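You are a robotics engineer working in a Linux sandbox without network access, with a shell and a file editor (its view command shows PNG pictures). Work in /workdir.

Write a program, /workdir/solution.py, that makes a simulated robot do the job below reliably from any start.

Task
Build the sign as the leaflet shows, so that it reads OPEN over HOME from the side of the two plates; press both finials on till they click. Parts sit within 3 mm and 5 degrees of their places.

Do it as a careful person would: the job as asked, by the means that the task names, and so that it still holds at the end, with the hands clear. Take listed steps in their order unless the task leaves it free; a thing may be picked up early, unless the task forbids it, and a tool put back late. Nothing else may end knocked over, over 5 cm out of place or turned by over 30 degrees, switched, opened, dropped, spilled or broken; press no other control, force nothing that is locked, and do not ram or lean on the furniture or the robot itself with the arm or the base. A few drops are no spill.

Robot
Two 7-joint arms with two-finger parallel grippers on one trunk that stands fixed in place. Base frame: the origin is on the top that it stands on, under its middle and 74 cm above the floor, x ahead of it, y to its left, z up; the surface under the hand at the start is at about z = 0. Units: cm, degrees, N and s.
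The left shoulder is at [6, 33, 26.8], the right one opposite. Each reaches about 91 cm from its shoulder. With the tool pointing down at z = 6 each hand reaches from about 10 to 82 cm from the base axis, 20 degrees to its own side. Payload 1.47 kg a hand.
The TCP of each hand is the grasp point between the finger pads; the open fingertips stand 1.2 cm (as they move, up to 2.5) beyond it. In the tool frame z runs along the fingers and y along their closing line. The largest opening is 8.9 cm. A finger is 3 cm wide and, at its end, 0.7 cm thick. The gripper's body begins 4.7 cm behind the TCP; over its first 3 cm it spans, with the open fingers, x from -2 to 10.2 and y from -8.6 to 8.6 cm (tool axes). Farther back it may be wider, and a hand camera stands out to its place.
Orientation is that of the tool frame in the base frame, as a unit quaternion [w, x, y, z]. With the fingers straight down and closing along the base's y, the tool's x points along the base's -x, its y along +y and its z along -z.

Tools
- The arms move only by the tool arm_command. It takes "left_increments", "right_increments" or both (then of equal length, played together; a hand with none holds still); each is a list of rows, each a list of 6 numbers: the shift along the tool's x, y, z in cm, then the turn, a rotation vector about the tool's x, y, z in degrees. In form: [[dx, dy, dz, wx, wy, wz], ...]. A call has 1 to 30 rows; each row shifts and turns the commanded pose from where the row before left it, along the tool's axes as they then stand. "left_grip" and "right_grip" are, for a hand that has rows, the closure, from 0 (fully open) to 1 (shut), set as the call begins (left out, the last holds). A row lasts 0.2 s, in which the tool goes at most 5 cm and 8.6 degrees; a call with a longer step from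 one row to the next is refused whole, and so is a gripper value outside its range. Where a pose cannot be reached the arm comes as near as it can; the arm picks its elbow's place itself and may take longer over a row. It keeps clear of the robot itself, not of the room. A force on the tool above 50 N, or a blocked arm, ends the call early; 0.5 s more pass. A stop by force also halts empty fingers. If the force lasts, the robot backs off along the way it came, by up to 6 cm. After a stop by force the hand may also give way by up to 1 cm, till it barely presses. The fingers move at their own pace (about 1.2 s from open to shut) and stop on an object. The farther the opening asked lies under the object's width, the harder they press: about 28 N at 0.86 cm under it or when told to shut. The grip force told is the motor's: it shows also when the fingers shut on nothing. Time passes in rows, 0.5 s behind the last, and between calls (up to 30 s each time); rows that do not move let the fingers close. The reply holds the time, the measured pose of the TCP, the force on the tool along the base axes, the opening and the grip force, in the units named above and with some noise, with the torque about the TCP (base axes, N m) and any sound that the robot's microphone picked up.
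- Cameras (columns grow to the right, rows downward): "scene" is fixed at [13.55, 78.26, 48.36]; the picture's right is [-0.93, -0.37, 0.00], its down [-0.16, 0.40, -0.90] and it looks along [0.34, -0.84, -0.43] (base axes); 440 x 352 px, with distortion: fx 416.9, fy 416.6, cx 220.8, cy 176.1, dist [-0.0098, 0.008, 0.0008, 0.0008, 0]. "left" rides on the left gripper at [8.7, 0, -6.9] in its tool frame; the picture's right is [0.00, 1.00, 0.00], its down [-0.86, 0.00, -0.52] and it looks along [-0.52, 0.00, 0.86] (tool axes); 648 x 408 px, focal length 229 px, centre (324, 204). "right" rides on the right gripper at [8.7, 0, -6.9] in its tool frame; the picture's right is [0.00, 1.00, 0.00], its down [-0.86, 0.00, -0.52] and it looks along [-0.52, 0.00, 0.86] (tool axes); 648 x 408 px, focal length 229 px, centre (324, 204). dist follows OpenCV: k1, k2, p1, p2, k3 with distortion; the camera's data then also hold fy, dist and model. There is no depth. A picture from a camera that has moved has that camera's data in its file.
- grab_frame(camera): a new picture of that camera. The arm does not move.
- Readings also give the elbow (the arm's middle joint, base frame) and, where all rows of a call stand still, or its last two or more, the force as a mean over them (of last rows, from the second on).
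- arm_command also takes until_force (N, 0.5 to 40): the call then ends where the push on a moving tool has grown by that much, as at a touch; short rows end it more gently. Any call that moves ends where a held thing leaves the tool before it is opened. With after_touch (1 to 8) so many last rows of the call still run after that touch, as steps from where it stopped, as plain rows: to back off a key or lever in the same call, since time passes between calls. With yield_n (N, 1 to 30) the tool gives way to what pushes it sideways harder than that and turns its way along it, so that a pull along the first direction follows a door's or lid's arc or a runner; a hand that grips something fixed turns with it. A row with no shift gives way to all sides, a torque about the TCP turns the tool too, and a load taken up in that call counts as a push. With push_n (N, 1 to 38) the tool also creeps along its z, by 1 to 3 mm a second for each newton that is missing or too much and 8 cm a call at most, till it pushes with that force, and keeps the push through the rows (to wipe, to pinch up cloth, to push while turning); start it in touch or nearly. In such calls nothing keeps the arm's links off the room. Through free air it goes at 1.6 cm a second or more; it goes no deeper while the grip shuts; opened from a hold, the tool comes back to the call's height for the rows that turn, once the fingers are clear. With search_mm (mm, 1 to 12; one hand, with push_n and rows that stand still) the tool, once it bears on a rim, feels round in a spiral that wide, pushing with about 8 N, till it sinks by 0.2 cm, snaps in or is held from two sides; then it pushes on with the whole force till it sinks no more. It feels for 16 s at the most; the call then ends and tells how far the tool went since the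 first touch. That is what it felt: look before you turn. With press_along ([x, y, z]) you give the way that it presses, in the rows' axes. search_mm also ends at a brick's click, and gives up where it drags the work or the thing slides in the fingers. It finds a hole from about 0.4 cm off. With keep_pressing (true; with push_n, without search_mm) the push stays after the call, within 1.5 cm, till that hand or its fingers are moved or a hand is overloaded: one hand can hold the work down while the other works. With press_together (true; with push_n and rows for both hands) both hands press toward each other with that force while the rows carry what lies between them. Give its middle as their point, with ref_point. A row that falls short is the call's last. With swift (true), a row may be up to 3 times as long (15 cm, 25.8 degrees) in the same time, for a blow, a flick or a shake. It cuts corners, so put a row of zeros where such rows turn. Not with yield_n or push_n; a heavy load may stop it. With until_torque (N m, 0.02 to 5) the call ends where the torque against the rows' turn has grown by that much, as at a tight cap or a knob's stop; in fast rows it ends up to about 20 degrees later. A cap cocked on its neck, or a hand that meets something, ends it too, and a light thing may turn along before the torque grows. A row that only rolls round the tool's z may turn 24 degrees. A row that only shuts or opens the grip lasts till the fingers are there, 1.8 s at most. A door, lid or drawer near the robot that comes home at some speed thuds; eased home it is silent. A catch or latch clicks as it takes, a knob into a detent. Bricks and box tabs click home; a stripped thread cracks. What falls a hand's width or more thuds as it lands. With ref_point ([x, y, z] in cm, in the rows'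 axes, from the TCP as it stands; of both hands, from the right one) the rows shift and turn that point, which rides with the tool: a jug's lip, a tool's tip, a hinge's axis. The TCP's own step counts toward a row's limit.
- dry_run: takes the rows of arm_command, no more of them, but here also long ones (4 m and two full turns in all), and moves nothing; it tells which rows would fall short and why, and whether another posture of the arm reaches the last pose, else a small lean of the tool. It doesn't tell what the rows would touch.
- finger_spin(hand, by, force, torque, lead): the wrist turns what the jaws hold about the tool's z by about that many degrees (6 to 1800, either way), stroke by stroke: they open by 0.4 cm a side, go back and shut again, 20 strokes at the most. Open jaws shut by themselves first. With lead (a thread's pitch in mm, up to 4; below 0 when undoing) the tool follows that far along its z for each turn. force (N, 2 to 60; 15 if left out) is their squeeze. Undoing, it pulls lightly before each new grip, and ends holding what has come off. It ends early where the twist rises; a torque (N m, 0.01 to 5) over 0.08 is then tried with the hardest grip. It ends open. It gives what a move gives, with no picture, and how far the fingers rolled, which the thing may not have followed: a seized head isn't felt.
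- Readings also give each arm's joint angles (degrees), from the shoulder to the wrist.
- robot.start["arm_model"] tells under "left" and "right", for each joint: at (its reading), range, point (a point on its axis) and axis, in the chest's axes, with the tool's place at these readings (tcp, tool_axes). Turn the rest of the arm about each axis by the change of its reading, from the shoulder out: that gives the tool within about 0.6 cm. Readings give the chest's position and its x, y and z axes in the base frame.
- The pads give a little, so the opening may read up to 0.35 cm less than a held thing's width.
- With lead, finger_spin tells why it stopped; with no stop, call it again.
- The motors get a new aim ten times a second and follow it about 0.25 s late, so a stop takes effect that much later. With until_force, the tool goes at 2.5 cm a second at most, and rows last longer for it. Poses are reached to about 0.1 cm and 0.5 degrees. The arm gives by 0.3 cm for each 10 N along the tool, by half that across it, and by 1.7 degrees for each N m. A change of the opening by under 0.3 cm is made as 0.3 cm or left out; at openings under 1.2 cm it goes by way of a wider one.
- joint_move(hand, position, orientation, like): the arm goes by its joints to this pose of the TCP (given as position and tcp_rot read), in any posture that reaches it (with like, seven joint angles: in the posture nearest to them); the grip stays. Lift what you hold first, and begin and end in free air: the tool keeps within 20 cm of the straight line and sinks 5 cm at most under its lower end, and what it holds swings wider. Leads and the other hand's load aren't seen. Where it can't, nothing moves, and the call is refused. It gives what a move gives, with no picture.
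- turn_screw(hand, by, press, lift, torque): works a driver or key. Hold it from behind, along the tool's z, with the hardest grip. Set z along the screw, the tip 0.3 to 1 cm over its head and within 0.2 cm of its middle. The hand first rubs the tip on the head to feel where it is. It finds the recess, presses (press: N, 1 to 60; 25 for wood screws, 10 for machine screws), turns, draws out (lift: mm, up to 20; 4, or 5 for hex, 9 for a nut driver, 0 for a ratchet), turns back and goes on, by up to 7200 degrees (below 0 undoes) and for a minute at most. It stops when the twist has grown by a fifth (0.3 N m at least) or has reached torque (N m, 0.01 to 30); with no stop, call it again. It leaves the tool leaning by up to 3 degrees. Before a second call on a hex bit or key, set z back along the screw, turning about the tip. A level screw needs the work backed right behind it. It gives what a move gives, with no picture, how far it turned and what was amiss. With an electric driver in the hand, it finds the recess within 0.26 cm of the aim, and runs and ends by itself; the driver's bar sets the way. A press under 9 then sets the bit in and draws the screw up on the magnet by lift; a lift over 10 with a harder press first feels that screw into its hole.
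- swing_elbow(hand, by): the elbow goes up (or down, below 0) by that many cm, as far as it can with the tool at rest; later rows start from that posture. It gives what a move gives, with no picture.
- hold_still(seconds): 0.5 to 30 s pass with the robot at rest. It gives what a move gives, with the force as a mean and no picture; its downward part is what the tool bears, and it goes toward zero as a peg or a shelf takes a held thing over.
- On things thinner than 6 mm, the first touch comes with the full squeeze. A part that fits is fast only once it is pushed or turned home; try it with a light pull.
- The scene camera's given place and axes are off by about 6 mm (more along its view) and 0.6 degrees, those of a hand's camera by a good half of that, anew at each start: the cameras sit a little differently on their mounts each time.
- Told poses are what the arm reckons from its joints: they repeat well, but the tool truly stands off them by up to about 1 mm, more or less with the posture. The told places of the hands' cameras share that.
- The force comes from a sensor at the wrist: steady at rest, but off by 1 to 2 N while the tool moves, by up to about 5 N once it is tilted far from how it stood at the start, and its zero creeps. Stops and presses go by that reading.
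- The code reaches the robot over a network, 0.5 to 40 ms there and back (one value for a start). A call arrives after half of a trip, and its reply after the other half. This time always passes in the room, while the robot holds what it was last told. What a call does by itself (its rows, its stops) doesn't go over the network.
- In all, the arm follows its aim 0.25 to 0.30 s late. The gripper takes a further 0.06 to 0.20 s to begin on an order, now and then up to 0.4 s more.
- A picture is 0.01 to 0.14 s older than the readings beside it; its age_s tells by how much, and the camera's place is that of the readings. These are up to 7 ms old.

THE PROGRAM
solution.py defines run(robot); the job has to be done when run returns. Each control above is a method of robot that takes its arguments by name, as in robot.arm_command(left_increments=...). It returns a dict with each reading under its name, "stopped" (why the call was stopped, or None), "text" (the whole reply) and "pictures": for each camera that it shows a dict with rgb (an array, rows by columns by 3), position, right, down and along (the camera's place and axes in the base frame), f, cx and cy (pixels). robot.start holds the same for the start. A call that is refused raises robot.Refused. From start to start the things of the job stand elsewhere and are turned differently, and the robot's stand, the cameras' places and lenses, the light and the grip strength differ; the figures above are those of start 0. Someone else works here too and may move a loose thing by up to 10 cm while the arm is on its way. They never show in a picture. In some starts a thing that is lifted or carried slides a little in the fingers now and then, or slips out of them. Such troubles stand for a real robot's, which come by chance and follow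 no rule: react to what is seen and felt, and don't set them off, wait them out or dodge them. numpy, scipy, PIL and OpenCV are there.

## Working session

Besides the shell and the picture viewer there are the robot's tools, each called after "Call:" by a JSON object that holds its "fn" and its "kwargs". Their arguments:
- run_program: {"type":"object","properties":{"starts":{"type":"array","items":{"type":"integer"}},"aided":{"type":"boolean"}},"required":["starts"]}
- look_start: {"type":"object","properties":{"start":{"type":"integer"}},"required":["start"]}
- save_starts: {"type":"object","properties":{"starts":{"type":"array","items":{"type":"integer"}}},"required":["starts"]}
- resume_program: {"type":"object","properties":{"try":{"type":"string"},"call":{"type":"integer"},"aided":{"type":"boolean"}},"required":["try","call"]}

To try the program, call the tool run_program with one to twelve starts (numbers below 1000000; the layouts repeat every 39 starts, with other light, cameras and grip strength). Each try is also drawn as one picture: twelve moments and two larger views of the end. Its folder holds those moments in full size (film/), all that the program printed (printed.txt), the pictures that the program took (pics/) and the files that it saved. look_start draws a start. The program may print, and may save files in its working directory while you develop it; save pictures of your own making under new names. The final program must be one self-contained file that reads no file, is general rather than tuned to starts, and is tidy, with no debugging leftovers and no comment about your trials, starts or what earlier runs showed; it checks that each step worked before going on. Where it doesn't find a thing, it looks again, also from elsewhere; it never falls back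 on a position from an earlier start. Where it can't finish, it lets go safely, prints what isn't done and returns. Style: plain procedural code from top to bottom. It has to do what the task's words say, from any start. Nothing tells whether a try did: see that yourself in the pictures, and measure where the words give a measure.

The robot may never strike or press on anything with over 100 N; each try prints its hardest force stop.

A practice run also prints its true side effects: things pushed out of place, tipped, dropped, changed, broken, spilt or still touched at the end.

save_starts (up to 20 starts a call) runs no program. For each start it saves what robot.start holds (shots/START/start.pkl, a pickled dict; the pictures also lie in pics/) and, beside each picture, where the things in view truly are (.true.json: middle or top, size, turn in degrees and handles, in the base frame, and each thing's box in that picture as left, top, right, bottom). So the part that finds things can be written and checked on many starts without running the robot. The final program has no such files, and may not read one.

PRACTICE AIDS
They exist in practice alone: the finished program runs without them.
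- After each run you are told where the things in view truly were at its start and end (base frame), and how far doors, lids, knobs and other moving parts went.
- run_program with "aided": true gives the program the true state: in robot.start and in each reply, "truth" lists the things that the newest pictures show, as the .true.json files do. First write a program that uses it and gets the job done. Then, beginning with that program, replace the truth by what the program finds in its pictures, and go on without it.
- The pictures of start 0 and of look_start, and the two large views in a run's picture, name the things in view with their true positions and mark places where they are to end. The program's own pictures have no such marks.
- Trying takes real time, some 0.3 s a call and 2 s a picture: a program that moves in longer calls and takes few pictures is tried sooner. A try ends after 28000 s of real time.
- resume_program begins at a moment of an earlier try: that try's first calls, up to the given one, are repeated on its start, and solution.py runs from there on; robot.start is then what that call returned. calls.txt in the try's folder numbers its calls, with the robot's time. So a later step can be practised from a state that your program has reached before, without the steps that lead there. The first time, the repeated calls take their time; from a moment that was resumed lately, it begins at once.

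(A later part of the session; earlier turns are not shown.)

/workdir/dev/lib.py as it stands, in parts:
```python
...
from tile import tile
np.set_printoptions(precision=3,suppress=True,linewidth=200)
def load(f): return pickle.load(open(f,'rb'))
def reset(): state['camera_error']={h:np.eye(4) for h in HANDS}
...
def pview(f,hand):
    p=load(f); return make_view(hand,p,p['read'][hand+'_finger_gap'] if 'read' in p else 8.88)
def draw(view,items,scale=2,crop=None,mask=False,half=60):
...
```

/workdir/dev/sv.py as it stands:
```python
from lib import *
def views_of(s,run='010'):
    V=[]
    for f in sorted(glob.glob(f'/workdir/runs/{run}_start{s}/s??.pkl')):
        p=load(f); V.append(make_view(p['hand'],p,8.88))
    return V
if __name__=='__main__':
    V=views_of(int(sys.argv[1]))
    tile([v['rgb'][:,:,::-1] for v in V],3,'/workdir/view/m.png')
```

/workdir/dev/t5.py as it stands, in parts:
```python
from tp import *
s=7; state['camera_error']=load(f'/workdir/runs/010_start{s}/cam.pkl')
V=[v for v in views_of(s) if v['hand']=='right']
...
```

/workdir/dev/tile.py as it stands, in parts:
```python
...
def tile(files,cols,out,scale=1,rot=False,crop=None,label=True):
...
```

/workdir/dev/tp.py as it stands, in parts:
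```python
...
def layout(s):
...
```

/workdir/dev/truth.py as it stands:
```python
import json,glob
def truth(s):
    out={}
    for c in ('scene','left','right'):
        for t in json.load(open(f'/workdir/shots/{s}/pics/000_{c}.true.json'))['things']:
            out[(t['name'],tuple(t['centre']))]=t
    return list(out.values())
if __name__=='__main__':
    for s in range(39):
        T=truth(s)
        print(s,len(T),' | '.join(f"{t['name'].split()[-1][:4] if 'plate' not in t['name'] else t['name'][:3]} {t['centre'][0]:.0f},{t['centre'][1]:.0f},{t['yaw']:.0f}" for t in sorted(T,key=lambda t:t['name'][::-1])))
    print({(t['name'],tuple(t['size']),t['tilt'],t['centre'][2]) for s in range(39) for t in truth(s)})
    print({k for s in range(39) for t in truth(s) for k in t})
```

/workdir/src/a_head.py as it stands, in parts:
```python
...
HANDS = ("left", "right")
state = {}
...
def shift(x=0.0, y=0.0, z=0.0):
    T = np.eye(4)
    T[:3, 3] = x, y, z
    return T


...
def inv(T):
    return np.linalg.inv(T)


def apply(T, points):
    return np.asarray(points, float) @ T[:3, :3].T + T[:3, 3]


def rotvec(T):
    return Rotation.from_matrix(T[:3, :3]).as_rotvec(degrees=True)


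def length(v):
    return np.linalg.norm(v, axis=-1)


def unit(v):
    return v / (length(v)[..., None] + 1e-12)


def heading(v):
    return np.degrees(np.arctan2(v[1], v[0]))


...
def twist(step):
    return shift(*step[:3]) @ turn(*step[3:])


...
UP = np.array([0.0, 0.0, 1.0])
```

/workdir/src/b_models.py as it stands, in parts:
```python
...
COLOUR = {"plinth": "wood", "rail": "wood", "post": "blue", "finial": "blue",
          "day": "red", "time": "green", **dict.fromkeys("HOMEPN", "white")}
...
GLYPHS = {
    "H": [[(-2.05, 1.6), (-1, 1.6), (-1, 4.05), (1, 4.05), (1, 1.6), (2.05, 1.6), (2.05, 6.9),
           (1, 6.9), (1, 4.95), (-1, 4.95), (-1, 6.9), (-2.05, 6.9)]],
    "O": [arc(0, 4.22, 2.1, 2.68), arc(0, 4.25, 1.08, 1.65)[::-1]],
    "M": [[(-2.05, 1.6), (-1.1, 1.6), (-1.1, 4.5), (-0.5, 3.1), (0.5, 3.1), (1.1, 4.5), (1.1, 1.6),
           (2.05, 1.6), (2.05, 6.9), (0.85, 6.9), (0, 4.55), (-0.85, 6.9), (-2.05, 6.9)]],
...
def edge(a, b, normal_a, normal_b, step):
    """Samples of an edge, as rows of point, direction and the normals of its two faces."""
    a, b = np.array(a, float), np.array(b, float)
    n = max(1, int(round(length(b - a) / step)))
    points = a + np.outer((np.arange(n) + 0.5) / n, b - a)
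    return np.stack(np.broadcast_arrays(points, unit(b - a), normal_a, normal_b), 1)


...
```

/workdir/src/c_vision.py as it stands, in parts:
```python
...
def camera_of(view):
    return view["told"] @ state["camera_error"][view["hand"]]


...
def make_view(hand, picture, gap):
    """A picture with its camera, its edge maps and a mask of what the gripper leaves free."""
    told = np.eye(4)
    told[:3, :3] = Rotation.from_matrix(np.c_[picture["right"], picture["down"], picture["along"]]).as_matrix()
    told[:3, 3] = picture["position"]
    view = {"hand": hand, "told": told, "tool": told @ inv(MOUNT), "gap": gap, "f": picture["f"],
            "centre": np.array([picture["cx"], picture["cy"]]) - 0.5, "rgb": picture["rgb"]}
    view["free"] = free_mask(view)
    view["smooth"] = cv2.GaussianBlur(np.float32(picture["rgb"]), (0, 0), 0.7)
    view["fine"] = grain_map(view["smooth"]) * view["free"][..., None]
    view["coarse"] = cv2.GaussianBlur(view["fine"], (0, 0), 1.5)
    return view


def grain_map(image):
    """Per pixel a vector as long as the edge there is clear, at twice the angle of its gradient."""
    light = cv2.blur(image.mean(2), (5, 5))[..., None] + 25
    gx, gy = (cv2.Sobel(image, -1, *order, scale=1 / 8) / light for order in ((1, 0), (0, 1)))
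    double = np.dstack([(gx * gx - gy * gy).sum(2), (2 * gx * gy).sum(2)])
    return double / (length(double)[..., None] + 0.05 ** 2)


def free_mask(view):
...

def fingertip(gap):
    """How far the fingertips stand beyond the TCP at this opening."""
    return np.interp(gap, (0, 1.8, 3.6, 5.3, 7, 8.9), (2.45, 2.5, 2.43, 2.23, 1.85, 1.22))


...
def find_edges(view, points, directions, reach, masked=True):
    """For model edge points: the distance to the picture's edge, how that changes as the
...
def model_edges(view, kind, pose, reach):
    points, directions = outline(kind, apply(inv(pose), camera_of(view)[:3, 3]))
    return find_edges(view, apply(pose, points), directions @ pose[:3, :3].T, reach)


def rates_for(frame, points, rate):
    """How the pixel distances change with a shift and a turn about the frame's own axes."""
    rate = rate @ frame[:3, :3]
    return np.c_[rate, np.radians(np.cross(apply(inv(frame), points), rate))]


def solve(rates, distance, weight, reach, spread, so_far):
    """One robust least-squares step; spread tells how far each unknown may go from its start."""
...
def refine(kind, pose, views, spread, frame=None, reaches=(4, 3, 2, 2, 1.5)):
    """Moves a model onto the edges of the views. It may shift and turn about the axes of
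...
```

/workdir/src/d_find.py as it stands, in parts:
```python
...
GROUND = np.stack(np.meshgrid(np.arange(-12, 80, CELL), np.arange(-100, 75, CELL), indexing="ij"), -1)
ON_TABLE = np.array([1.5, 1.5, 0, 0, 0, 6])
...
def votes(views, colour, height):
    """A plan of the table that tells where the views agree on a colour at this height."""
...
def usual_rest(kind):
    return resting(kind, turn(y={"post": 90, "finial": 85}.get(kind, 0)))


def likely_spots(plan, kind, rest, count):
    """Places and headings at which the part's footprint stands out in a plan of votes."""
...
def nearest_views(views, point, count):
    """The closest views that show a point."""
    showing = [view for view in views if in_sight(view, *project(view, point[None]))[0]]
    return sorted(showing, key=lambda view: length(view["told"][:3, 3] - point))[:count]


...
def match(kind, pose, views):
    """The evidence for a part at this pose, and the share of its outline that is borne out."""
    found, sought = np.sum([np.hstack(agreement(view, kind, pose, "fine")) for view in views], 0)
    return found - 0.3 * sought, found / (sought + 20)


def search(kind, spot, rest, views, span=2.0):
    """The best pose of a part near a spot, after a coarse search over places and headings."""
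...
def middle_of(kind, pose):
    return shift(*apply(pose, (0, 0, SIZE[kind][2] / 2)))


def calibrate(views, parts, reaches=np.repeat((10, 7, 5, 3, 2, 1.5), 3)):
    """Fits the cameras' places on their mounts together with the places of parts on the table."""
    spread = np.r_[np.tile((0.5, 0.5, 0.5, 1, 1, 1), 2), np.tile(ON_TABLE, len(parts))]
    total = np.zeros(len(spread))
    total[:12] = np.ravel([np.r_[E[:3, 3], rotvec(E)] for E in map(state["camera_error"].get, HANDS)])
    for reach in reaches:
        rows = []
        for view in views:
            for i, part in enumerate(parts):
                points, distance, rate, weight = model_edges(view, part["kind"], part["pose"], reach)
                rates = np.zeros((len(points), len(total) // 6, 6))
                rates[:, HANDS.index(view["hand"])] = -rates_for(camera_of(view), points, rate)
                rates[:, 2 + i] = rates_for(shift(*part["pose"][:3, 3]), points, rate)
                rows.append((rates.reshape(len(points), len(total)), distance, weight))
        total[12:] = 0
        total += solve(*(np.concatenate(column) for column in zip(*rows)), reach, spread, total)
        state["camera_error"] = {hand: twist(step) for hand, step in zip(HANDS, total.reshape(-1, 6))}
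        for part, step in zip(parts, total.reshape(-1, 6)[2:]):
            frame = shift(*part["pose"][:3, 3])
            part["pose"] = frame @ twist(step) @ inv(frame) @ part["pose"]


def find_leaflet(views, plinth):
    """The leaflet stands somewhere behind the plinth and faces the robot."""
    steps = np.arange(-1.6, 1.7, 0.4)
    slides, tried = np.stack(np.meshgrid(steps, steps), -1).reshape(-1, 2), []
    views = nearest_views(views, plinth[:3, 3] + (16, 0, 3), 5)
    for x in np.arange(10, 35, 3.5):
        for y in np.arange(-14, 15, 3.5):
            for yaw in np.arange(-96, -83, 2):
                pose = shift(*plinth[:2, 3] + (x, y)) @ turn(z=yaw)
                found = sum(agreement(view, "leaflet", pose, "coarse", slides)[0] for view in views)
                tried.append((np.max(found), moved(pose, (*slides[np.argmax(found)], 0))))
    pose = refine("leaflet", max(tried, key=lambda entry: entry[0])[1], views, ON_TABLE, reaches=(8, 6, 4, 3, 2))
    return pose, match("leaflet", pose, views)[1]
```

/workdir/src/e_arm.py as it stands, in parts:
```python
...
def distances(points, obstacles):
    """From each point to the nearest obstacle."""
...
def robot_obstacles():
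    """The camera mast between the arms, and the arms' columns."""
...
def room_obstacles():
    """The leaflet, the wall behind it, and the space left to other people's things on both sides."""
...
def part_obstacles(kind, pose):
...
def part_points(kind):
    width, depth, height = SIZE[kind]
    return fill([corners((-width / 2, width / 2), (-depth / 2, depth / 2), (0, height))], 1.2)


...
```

View /workdir/view/m.png

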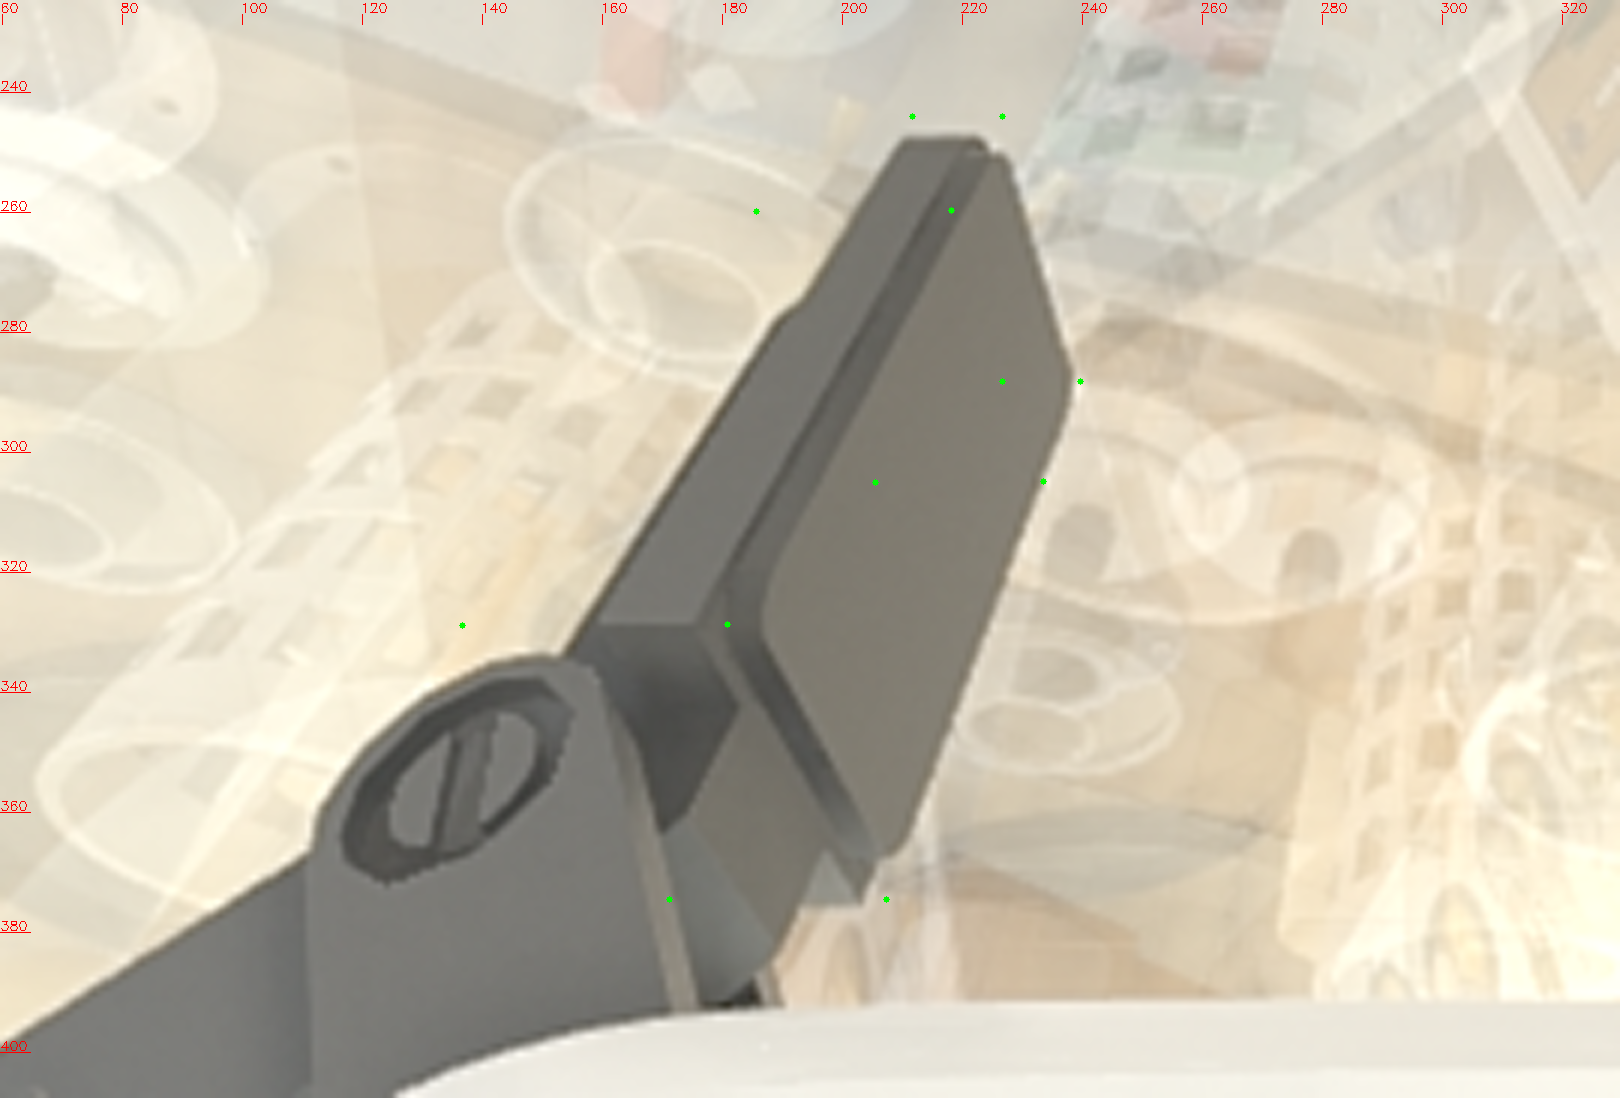

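```bash
cd /workdir/dev; cat > t6.py <<'E'
from tp import *
S=[0,3,5,7,19,20,21,22,23,24,29,30]
state['camera_error']=load(f'/workdir/runs/010_start7/cam.pkl')
v=[v for v in views_of(7) if v['hand']=='right'][0]
C=inv(v['tool'])@camera_of(v)
def back(p,ax,val):
    u=(np.array(p)/6+(60,225)-.5-v['centre'])/v['f']; d=C[:3,:3]@np.r_[u,1]; return C[:3,3]+d*(val-C[ax,3])/d[ax]
seg=[((912,137),(975,137),0,1.5),((897,152),(808,290),0,1.5),((772,328),(575,635),0,.7),((1012,175),(1070,355),1,-4.44),((1068,410),(915,825),1,-4.44),((295,860),(20,1028),0,.6)]
SEG=np.array([[back(a,ax,val),back(b,ax,val)] for a,b,ax,val in seg]); print(SEG)
N=np.array([unit(np.cross(b-a,a-C[:3,3])) for a,b in SEG])
NG=2*len(SEG)+3
data={}
for s in S:
    L,_=layout(s); data[s]=dict(V=views_of(s),parts=[{'kind':k,'pose':T} for k,T in L if k in('plinth','rail')],cam=load(f'/workdir/runs/010_start{s}/cam.pkl'))
    state['camera_error']=data[s]['cam']; calibrate(data[s]['V'],data[s]['parts'],(2,2))
G=np.zeros(NG)
for reach in (8,6,4,3,2,2,1.5,1.5):
    HG=np.eye(NG)*1e-2; bG=np.zeros(NG); loc={}; res=[]
    for s in S:
        d=data[s]; state['camera_error']=d['cam']; A=[];D=[];W=[]
        for v in d['V']:
            h=HANDS.index(v['hand'])*6
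            for i,p in enumerate(d['parts']):
                P,dd,r,w=model_edges(v,p['kind'],p['pose'],min(reach,3)); a=np.zeros((len(dd),24+NG))
                a[:,h:h+6]=-rates_for(camera_of(v),P,r); a[:,12+6*i:18+6*i]=rates_for(shift(*p['pose'][:3,3]),P,r); a[:,24+NG-3+i]=r[:,2]
                c=camera_of(v); pc=apply(inv(c),P); a[:,-1]=((r@c[:3,:3])*pc*(1,1,0)).sum(1)*FF if (FF:=float(sys.argv[1])) else 0
                A.append(a);D.append(dd);W.append(w/(1+(dd/.7)**2))
            for j,(p0,p1) in enumerate(SEG):
                for side in(1,-1):
                    m=np.array((1,side,1)); t=np.linspace(0,1,max(3,int(length(p1-p0)/.2)))[:,None]
                    P,dd,r,w=find_edges(v,apply(v['tool'],(p0+t*(p1-p0))*m),np.tile(v['tool'][:3,:3]@(unit(p1-p0)*m),(len(t),1)),reach,False)
                    a=np.zeros((len(dd),24+NG)); a[:,h:h+6]=-rates_for(camera_of(v),P,r); rn=r@(v['tool'][:3,:3]@(N[j]*m))
                    a[:,24+2*j]=rn*(1-t[:,0]); a[:,25+2*j]=rn*t[:,0]
                    c=camera_of(v); pc=apply(inv(c),P); a[:,-1]=((r@c[:3,:3])*pc*(1,1,0)).sum(1)*FF
                    A.append(a);D.append(dd);W.append(w/(1+(dd/max(reach/3,.5))**2)*.5); res.append((j,np.median(abs(dd))))
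        A,D,W=map(np.concatenate,(A,D,W)); H=A.T*W@A; b=A.T@(W*D)
        H[:24,:24]+=np.diag(1/np.maximum(np.r_[np.tile((.5,.5,.5,1,1,1),2),ON_TABLE,ON_TABLE],1e-4)**2)
        K=np.linalg.solve(H[:24,:24],np.c_[H[:24,24:],b[:24]]); HG+=H[24:,24:]-H[24:,:24]@K[:,:-1]; bG+=b[24:]-H[24:,:24]@K[:,-1]; loc[s]=K
    g=np.linalg.solve(HG,bG); G+=g
    SEG+=g[:-3].reshape(-1,2,1)*N[:,None]
    for s in S:
        d=data[s]; x=loc[s][:,-1]-loc[s][:,:-1]@g
        d['cam']={h:d['cam'][h]@twist(x[6*i:6*i+6]) for i,h in enumerate(HANDS)}
        for i,p in enumerate(d['parts']):
            f=shift(*p['pose'][:3,3]); p['pose']=shift(z=g[-3+i])@f@twist(x[12+6*i:18+6*i])@inv(f)@p['pose']
        for v in d['V']: v['f']*=1+g[-1]*FF
    res=np.array(res); print(reach,G[-3:],[round(np.mean(res[res[:,0]==j,1]),2) for j in range(len(SEG))])
print(SEG.round(2).tolist())
E=np.array([np.r_[E[:3,3],rotvec(E)] for s in S for E in data[s]['cam'].values()]); print(E.mean(0),E.std(0))
for s in S:
    print(s,[np.r_[E[:3,3],rotvec(E)].round(2).tolist() for E in data[s]['cam'].values()])
E
python t6.py 0; python t6.py 1 | grep -v '^[0-9]* \[\[' | tail -4
```

```text
[[[ 1.5   -5.084  1.052]
  [ 1.5   -4.598  1.049]]

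 [[ 1.5   -5.128  0.886]
  [ 1.5   -5.153 -0.458]]

 [[ 0.7   -5.832 -0.092]
  [ 0.7   -5.851 -2.339]]

 [[ 1.041 -4.44   1.116]
  [-1.144 -4.44   1.178]]

 [[-1.511 -4.44   0.894]
  [-1.564 -4.44  -2.338]]

 [[ 0.6   -6.645 -3.46 ]
  [ 0.6   -7.393 -4.166]]]
8 [0.16  0.146 0.   ] [np.float64(1.25), np.float64(1.49), np.float64(1.53), np.float64(2.16), np.float64(1.65), np.float64(1.64)]
6 [0.12  0.103 0.   ] [np.float64(0.53), np.float64(0.34), np.float64(0.32), np.float64(0.45), np.float64(0.39), np.float64(0.58)]
4 [0.095 0.076 0.   ] [np.float64(0.53), np.float64(0.27), np.float64(0.23), np.float64(0.22), np.float64(0.25), np.float64(0.39)]
3 [0.091 0.07  0.   ] [np.float64(0.51), np.float64(0.21), np.float64(0.2), np.float64(0.21), np.float64(0.23), np.float64(0.37)]
2 [0.086 0.065 0.   ] [np.float64(0.5), np.float64(0.19), np.float64(0.19), np.float64(0.21), np.float64(0.23), np.float64(0.38)]
2 [0.081 0.059 0.   ] [np.float64(0.51), np.float64(0.18), np.float64(0.19), np.float64(0.22), np.float64(0.23), np.float64(0.37)]
1.5 [0.073 0.05  0.   ] [np.float64(0.51), np.float64(0.18), np.float64(0.19), np.float64(0.22), np.float64(0.23), np.float64(0.37)]
1.5 [0.059 0.036 0.   ] [np.float64(0.5), np.float64(0.17), np.float64(0.18), np.float64(0.23), np.float64(0.23), np.float64(0.38)]
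[[[1.45, -5.08, 1.01], [1.4, -4.6, 0.96]], [[1.53, -5.16, 0.89], [1.52, -5.19, -0.46]], [[0.72, -5.86, -0.09], [0.73, -5.88, -2.34]], [[1.04, -4.53, 1.07], [-1.15, -4.56, 1.11]], [[-1.49, -4.5, 0.89], [-1.54, -4.5, -2.34]], [[0.59, -6.64, -3.47], [0.57, -7.37, -4.19]]]
[ 0.033  0.038 -0.165 -0.026 -0.015  0.022] [0.182 0.197 0.441 0.269 0.206 0.244]
0 [[-0.01, 0.3, -0.13, 0.47, 0.08, 0.04], [-0.18, 0.15, -0.34, 0.2, -0.14, 0.47]]
3 [[0.13, -0.21, -0.37, -0.17, -0.25, 0.24], [0.07, 0.1, -0.83, -0.04, 0.11, -0.16]]
5 [[0.01, 0.13, -0.04, 0.64, -0.46, 0.01], [-0.18, 0.26, -0.89, -0.4, -0.19, 0.12]]
7 [[0.19, 0.13, -0.46, -0.2, -0.15, 0.22], [0.04, 0.09, -0.09, -0.07, -0.1, 0.35]]
19 [[-0.33, -0.21, -0.42, 0.04, -0.18, -0.66], [-0.04, 0.49, 1.09, -0.05, -0.22, 0.18]]
20 [[0.09, 0.04, 0.06, 0.49, -0.11, -0.24], [-0.08, -0.4, -0.04, 0.27, 0.43, -0.01]]
21 [[-0.14, 0.01, -0.65, -0.07, -0.27, 0.23], [0.48, 0.15, 0.33, -0.27, 0.15, 0.06]]
22 [[0.21, 0.03, -0.5, -0.5, -0.02, -0.27], [0.13, -0.09, -0.41, -0.21, 0.36, 0.46]]
23 [[-0.0, 0.09, -0.27, -0.1, 0.03, -0.15], [-0.26, 0.1, -0.6, -0.12, 0.12, -0.04]]
24 [[0.15, -0.04, -0.28, -0.02, -0.15, -0.19], [0.16, -0.29, 0.1, -0.11, 0.07, -0.08]]
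29 [[0.26, 0.2, 0.28, -0.16, 0.23, 0.05], [0.11, 0.15, 0.64, -0.13, -0.02, -0.03]]
30 [[-0.18, -0.06, -0.18, 0.11, 0.12, -0.09], [0.18, -0.2, 0.01, -0.24, 0.19, 0.02]]
1.5 [0.067 0.044 0.001] [np.float64(0.51), np.float64(0.17), np.float64(0.18), np.float64(0.22), np.float64(0.23), np.float64(0.39)]
1.5 [0.058 0.035 0.001] [np.float64(0.51), np.float64(0.17), np.float64(0.18), np.float64(0.23), np.float64(0.23), np.float64(0.38)]
[[[1.45, -5.08, 1.01], [1.4, -4.6, 0.96]], [[1.53, -5.17, 0.89], [1.53, -5.19, -0.46]], [[0.73, -5.87, -0.09], [0.73, -5.89, -2.34]], [[1.04, -4.53, 1.06], [-1.15, -4.56, 1.11]], [[-1.48, -4.5, 0.89], [-1.53, -4.51, -2.34]], [[0.59, -6.64, -3.47], [0.57, -7.37, -4.19]]]
[ 0.033  0.032 -0.188 -0.039 -0.014  0.022] [0.182 0.197 0.441 0.27  0.206 0.244]
```

```bash
cd /workdir/dev; sed -i 's/HG=np.eye(NG)\*1e-2;/HG=np.eye(NG)*1e-2; HG[-3,-3]=HG[-2,-2]=1e10;/' t6.py; python t6.py 0 | grep -v '^[0-9]* \[\[' | tail -3
```

```text
1.5 [ 0. -0.  0.] [np.float64(0.31), np.float64(0.15), np.float64(0.17), np.float64(0.23), np.float64(0.23), np.float64(0.38)]
[[[1.48, -5.08, 1.03], [1.46, -4.6, 1.01]], [[1.53, -5.17, 0.89], [1.53, -5.19, -0.46]], [[0.73, -5.87, -0.09], [0.73, -5.89, -2.34]], [[1.04, -4.5, 1.08], [-1.15, -4.53, 1.12]], [[-1.49, -4.5, 0.89], [-1.53, -4.51, -2.34]], [[0.61, -6.65, -3.45], [0.59, -7.39, -4.17]]]
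[ 0.035  0.003 -0.123 -0.04  -0.019  0.024] [0.182 0.197 0.44  0.269 0.205 0.242]
```

```bash
cd /workdir; python - <<'E'
s=open('/workdir/src/c_vision.py').read()
s=s.replace('''    view["free"] = free_mask(view)
    view["smooth"] = cv2.GaussianBlur(np.float32(picture["rgb"]), (0, 0), 0.7)
    view["fine"] = grain_map(view["smooth"]) * view["free"][..., None]
    view["coarse"] = cv2.GaussianBlur(view["fine"], (0, 0), 1.5)
    return view
''','''    view["smooth"] = cv2.GaussianBlur(np.float32(picture["rgb"]), (0, 0), 0.7)
    mask_gripper(view)
    return view


def mask_gripper(view):
    view["free"] = free_mask(view)
    view["fine"] = grain_map(view["smooth"]) * view["free"][..., None]
    view["coarse"] = cv2.GaussianBlur(view["fine"], (0, 0), 1.5)
''')
s=s.replace('''def fingertip(gap):''','''# Straight edges of an open finger's outline, in tool axes.
FINGER_EDGES = np.array([[(1.48, 5.08, 1.03), (1.46, 4.6, 1.01)], [(1.53, 5.17, 0.89), (1.53, 5.19, -0.46)],
                         [(0.73, 5.87, -0.09), (0.73, 5.89, -2.34)], [(1.04, 4.5, 1.08), (-1.15, 4.53, 1.12)],
                         [(-1.49, 4.5, 0.89), (-1.53, 4.51, -2.34)], [(0.61, 6.65, -3.45), (0.59, 7.39, -4.17)]])


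def fingertip(gap):''')
s=s.replace('''def rates_for(''','''def finger_edges(view, reach):
    rows = np.concatenate([edge(a * (1, side, 1), b * (1, side, 1), UP, UP, 0.25)
                           for a, b in FINGER_EDGES for side in (1, -1)])
    return find_edges(view, apply(view["tool"], rows[:, 0]), rows[:, 1] @ view["tool"][:3, :3].T, reach, False)


def rates_for(''')
open('/workdir/src/c_vision.py','w').write(s)
s=open('/workdir/src/d_find.py').read()
a=s.index('def calibrate'); b=s.index('def find_leaflet')
s=s[:a]+'''def calibrate(views, plinth):
    """Fits the cameras' places on their mounts to the plinth and to the open fingers."""
    spread, total = np.r_[np.tile((0.3, 0.3, 0.6, 0.5, 0.5, 0.5), 2), ON_TABLE], np.zeros(18)
    for fingers, reach in [(False, r) for r in (10, 10, 7, 7, 7, 5, 5, 5, 3, 3, 2)] + [
            (True, r) for r in (10, 8, 6, 5, 4, 3, 3, 2, 2, 1.5, 1.5)]:
        rows, frame = [], shift(*plinth["pose"][:3, 3])
        for view in views:
            found = [model_edges(view, "plinth", plinth["pose"], reach), finger_edges(view, reach)]
            for on_plinth, (points, distance, rate, weight) in zip((1, 0), found[:1 + fingers]):
                rates = np.zeros((len(points), 3, 6))
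                rates[:, HANDS.index(view["hand"])] = -rates_for(camera_of(view), points, rate)
                rates[:, 2] = on_plinth * rates_for(frame, points, rate)
                rows.append((rates.reshape(-1, 18), distance, weight))
        total[12:] = 0
        total += solve(*(np.concatenate(column) for column in zip(*rows)), reach, spread, total)
        state["camera_error"] = {"left": twist(total[:6]), "right": twist(total[6:12])}
        plinth["pose"] = frame @ twist(total[12:]) @ inv(frame) @ plinth["pose"]
    for view in views:
        mask_gripper(view)


'''+s[b:]+'''

def candidates(kinds, rest, views, known, count):
    """For the likeliest spots on the free table, the best fits of each of these like-coloured kinds."""
    colour = COLOUR[kinds[0]]
    plan = votes(views, colour, min(2.0, apply(rest, part_points(kinds[0]))[:, 2].max() * 0.7))
    plan[distances(np.dstack([GROUND, np.ones(plan.shape)]), known) < (1.0 if colour == "white" else 0.2)] = 0
    found = []
    for spot in likely_spots(plan, kinds[0], rest, count):
        near = nearest_views(views, spot[:3, 3] + 2 * UP, 5)
        if near:
            found.append([find for kind in kinds for find in search(kind, spot, rest, near)])
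    return found
'''
open('/workdir/src/d_find.py','w').write(s)
E
cd dev; cat > t7.py <<'E'
from tp import *
S=list(map(int,sys.argv[1:])) or [0,3,5,7,19,20,21,22,23,24,29,30]
LF=load('leaflets.pkl')
for s in S:
    reset(); V=views_of(s); L,_=layout(s); t=time.time(); st=load(f'/workdir/shots/{s}/start.pkl'); state['arm_model']=st['arm_model']
    pl={'kind':'plinth','pose':dict(L)['plinth']}; calibrate(V,pl); state['leaflet']=LF[s]
    pickle.dump(state['camera_error'],open(f'/workdir/runs/010_start{s}/cam.pkl','wb'))
    print(s,[np.r_[E[:3,3],rotvec(E)].round(2).tolist() for E in state['camera_error'].values()])
    known=room_obstacles()+robot_obstacles()+part_obstacles('plinth',pl['pose'])
    def err(f):
        c=middle_of(f['kind'],f['pose'])[:3,3]; k,T=min([x for x in L if x[0]!='leaflet'],key=lambda x:length(middle_of(*x)[:3,3]-c)); d=length(middle_of(k,T)[:3,3]-c)
        ax=2 if k in('post','finial') else 0
        return f"{k}:{d:.2f},{(heading(f['pose'][:3,ax])-heading(T[:3,ax])+90)%360-90:.0f}" if d<2.5 else 'none'
    for k,n in(('rail',1),('day',1),('time',1),('post',2),('finial',2)):
        C=sorted(candidates([k],usual_rest(k),V,known,n+1),key=lambda c:-c[0]['match'][1])
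        print('  ',k,[(round(c[0]['match'][1],2),round(c[1]['match'][1],2) if len(c)>1 else '',err(c[0])) for c in C])
        for c in C[:n]: known+=part_obstacles(k,c[0]['pose'])
    C=candidates(list('HOMEPN'),usual_rest('H'),V,known,13)
    for c in C:
        c.sort(key=lambda f:-f['match'][0]); print('    ',c[0]['pose'][:2,3].round(),[(f['kind'],round(f['match'][0]),round(f['match'][1],2)) for f in c[:2]],err(c[0]))
    print(round(time.time()-t))
E
sed -i 's/^np.set_printoptions(/np.set_printoptions(legacy="1.25",/' lib.py; python t7.py 0 19 21 22
```

```text
0 [[-0.0, 0.26, -0.08, 0.44, 0.06, 0.06], [-0.18, 0.12, -0.3, 0.2, -0.15, 0.46]]
   rail [(0.9, '', 'rail:0.07,0'), (0.13, '', 'none')]
   day [(0.82, '', 'day:0.12,180'), (0.56, '', 'day:1.37,180')]
   time [(0.76, 0.07, 'time:0.17,0'), (0.76, 0.76, 'time:0.17,180')]
   post [(0.79, 0.44, 'post:0.11,0'), (0.78, 0.53, 'post:0.12,0'), (0.58, 0.38, 'none')]
   finial [(0.67, 0.44, 'finial:0.05,1'), (0.61, 0.42, 'finial:0.13,1'), (0.31, 0.26, 'none')]
     [20. 26.] [('E', 538, 0.56), ('E', 427, 0.52)] E:0.03,1
     [ 13. -68.] [('O', -160, 0.06), ('E', -173, 0.11)] none
     [41. 22.] [('E', 204, 0.51), ('P', 190, 0.52)] E:0.03,1
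     [12. 19.] [('O', 291, 0.51), ('P', 179, 0.41)] O:0.03,0
     [12. 33.] [('O', -199, 0.1), ('P', -221, 0.1)] none
     [49. 15.] [('O', 224, 0.49), ('P', 135, 0.4)] O:0.08,-1
     [43. 31.] [('M', 150, 0.45), ('M', 149, 0.45)] M:0.03,180
     [ 12. -35.] [('O', -179, 0.13), ('O', -186, 0.14)] none
     [49.  5.] [('N', 414, 0.53), ('M', 289, 0.45)] N:0.11,0
     [54. 34.] [('P', 310, 0.56), ('P', 205, 0.47)] P:0.03,-0
     [ 15. -91.] [('O', -4, 0.27), ('E', -18, 0.25)] none
     [-5. -2.] [('O', -174, 0.09), ('O', -179, 0.1)] none
     [12. 19.] [('O', 298, 0.51), ('P', 147, 0.39)] O:0.02,0
42
19 [[-0.35, -0.26, -0.38, -0.03, -0.14, -0.72], [0.26, 0.14, 0.95, -0.74, -0.59, -0.03]]
   rail [(0.86, '', 'rail:0.08,0'), (0.15, '', 'none')]
   day [(0.77, '', 'day:0.07,180'), (0.52, '', 'day:1.75,180')]
   time [(0.56, 0.36, 'time:0.05,-1'), (0.55, 0.4, 'time:0.06,-0')]
   post [(0.69, 0.39, 'post:0.16,0'), (0.65, 0.46, 'post:0.17,-0'), (0.54, 0.36, 'none')]
   finial [(0.65, 0.37, 'finial:0.01,4'), (0.59, 0.43, 'finial:0.18,1'), (0.25, 0.22, 'none')]
     [48.  4.] [('P', 370, 0.67), ('P', 263, 0.56)] P:0.11,1
     [ 73. -36.] [('E', -20, 0.23), ('P', -21, 0.23)] none
     [10. 11.] [('E', 100, 0.36), ('P', 12, 0.3)] E:0.06,0
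     [41. 21.] [('O', 241, 0.53), ('P', 30, 0.32)] O:0.25,180
     [28.  2.] [('H', 358, 0.53), ('N', 206, 0.43)] H:0.09,179
     [ 12. -34.] [('O', -155, 0.18), ('O', -160, 0.18)] none
     [35. -1.] [('O', 272, 0.47), ('O', 255, 0.46)] O:0.01,-0
     [12. 34.] [('O', -64, 0.19), ('P', -73, 0.17)] none
     [18. -6.] [('N', 269, 0.47), ('H', 118, 0.37)] N:0.05,-1
     [ 5. 27.] [('N', -101, 0.12), ('M', -101, 0.13)] none
     [-7. -4.] [('P', 22, 0.33), ('P', 19, 0.33)] none
     [ 70. -17.] [('P', -119, 0.13), ('O', -126, 0.1)] none
     [48.  4.] [('P', 368, 0.67), ('P', 252, 0.55)] P:0.11,1
38
21 [[-0.15, -0.04, -0.6, -0.15, -0.27, 0.2], [0.47, 0.11, 0.37, -0.3, 0.18, 0.01]]
   rail [(0.89, '', 'rail:0.06,0'), (0.42, '', 'none')]
   day [(0.83, '', 'day:0.09,180'), (0.65, '', 'day:1.20,180')]
   time [(0.74, 0.28, 'time:0.13,180'), (0.47, 0.14, 'time:0.85,180')]
   post [(0.76, 0.41, 'post:0.14,-1'), (0.56, 0.36, 'none'), (0.51, 0.48, 'post:1.11,0')]
   finial [(0.68, 0.33, 'finial:0.06,-1'), (0.67, 0.35, 'finial:0.10,1'), (0.26, 0.21, 'none')]
     [19. -9.] [('P', 363, 0.56), ('P', 171, 0.41)] P:0.21,-0
     [ 12. -20.] [('O', 328, 0.51), ('P', 20, 0.31)] O:0.09,1
     [ 50. -19.] [('H', 130, 0.45), ('H', 130, 0.45)] H:0.06,179
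     [ 44. -13.] [('N', 221, 0.5), ('M', 147, 0.43)] N:0.07,0
     [ 39. -22.] [('O', 215, 0.5), ('P', 140, 0.41)] O:0.01,180
     [ 61. -15.] [('E', 183, 0.48), ('P', 165, 0.49)] E:0.05,-0
     [ 44. -84.] [('O', -141, 0.09), ('P', -144, 0.11)] none
     [ 26. -17.] [('E', 623, 0.6), ('E', 496, 0.53)] E:0.12,0
     [ 76. -63.] [('O', -20, 0.22), ('P', -39, 0.14)] none
     [ 39. -22.] [('O', 211, 0.5), ('P', 134, 0.4)] O:0.01,181
     [12. 34.] [('P', -85, 0.2), ('O', -99, 0.18)] none
     [11. -3.] [('M', 148, 0.4), ('M', 147, 0.4)] M:0.16,181
     [ 6. 23.] [('O', -9, 0.2), ('P', -22, 0.13)] none
37
22 [[0.22, 0.02, -0.47, -0.39, -0.02, -0.17], [0.14, -0.13, -0.37, -0.24, 0.34, 0.47]]
   rail [(0.91, '', 'rail:0.08,180'), (0.12, '', 'none')]
   day [(0.9, '', 'day:0.09,0'), (0.66, '', 'day:0.95,0')]
   time [(0.68, 0.3, 'time:0.15,0'), (0.67, 0.67, 'time:0.14,180')]
   post [(0.75, 0.42, 'post:0.15,-0'), (0.74, 0.57, 'post:0.01,-0'), (0.55, 0.56, 'none')]
   finial [(0.76, 0.39, 'finial:0.03,-1'), (0.67, 0.3, 'finial:0.12,-0'), (0.23, 0.18, 'none')]
     [ 17. -10.] [('P', 575, 0.64), ('E', 351, 0.49)] P:0.01,0
     [ 41. -18.] [('M', 261, 0.51), ('N', 160, 0.43)] M:0.09,1
     [ 3. 27.] [('O', -40, 0.23), ('N', -52, 0.23)] none
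     [ 29. -10.] [('H', 152, 0.44), ('H', 140, 0.43)] H:0.03,1
     [ 6. 26.] [('P', -174, 0.1), ('E', -186, 0.11)] none
     [40. -4.] [('O', 174, 0.53), ('P', 60, 0.36)] O:0.04,180
     [ 33. -16.] [('N', 236, 0.5), ('M', 149, 0.42)] N:0.09,0
     [-0. 33.] [('M', -29, 0.23), ('P', -36, 0.19)] none
     [ 21. -17.] [('O', 395, 0.59), ('P', 255, 0.45)] O:0.03,0
     [-4. -1.] [('O', -127, 0.17), ('P', -129, 0.19)] none
     [13. 28.] [('E', -247, 0.1), ('O', -248, 0.08)] none
     [ 62. -62.] [('O', -104, 0.12), ('P', -134, 0.11)] none
     [7. 2.] [('O', -51, 0.24), ('P', -57, 0.24)] none
37
```

```bash
cd /workdir/dev; ls ../runs/009_start8 ../runs/006_start0 | tr '\n' ' '; cat > t8.py <<'E'
from tp import *
reset()
V=[pview(f,'left') for f in sorted(glob.glob('/workdir/runs/009_start8/cal*.pkl'))]
L,_=layout(8); pl={'kind':'plinth','pose':dict(L)['plinth']}; calibrate(V,pl); print([np.r_[E[:3,3],rotvec(E)].round(2).tolist() for E in state['camera_error'].values()])
V=[pview(f,'left') for f in sorted(glob.glob('/workdir/runs/009_start8/let*.pkl'))]
ims=[]
for k,T in L:
    if k not in GLYPHS: continue
    near=nearest_views(V,T[:3,3]+3*UP,4); T=refine(k,T,near,ON_TABLE)
    print(k,[round(match(k,T,[v])[1],2) for v in near])
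    for v in near[:2]:
        ims.append(draw(v,[(k,T)],4,T[:3,3]+3.4*UP,half=55))
tile(ims,4,'/workdir/view/m.png',1)
E
python t8.py
```

```text
../runs/006_start0: calls.txt day0.pkl day1.pkl film film.png fin0.pkl fin1.pkl let0a.pkl let0b.pkl let1a.pkl let1b.pkl let2a.pkl let2b.pkl let3a.pkl let3b.pkl let4a.pkl let4b.pkl let5a.pkl let5b.pkl let6a.pkl let6b.pkl let7a.pkl let7b.pkl pics pl0.pkl pl1.pkl pl2.pkl pl3.pkl pls0.pkl pls1.pkl pls2.pkl post0.pkl post1.pkl post2.pkl printed.txt rail0.pkl rail1.pkl solution.py time0.pkl time1.pkl  ../runs/009_start8: base0.pkl cal-120.pkl cal-60.pkl cal120.pkl cal180.pkl cal60.pkl calls.txt film film.png let0a.pkl let0b.pkl let1a.pkl let1b.pkl let2a.pkl let2b.pkl let4a.pkl let4b.pkl let5a.pkl let5b.pkl let6a.pkl let6b.pkl let7a.pkl let7b.pkl log.txt mast0.pkl mast1.pkl pics printed.txt solution.py truth.pkl [[-0.17, -0.03, -0.59, -0.45, 0.03, -0.09], [0.0, 0.0, 0.0, 0.0, 0.0, 0.0]]
H [0.37, 0.44, 0.35, 0.41]
O [0.49, 0.41, 0.36, 0.3]
M [0.51, 0.5, 0.51, 0.54]
E [0.55, 0.57, 0.5, 0.59]
O [0.53, 0.54, 0.44, 0.47]
P [0.42, 0.42, 0.5, 0.49]
E [0.4, 0.59, 0.52, 0.57]
N [0.66, 0.46, 0.57, 0.56]
```

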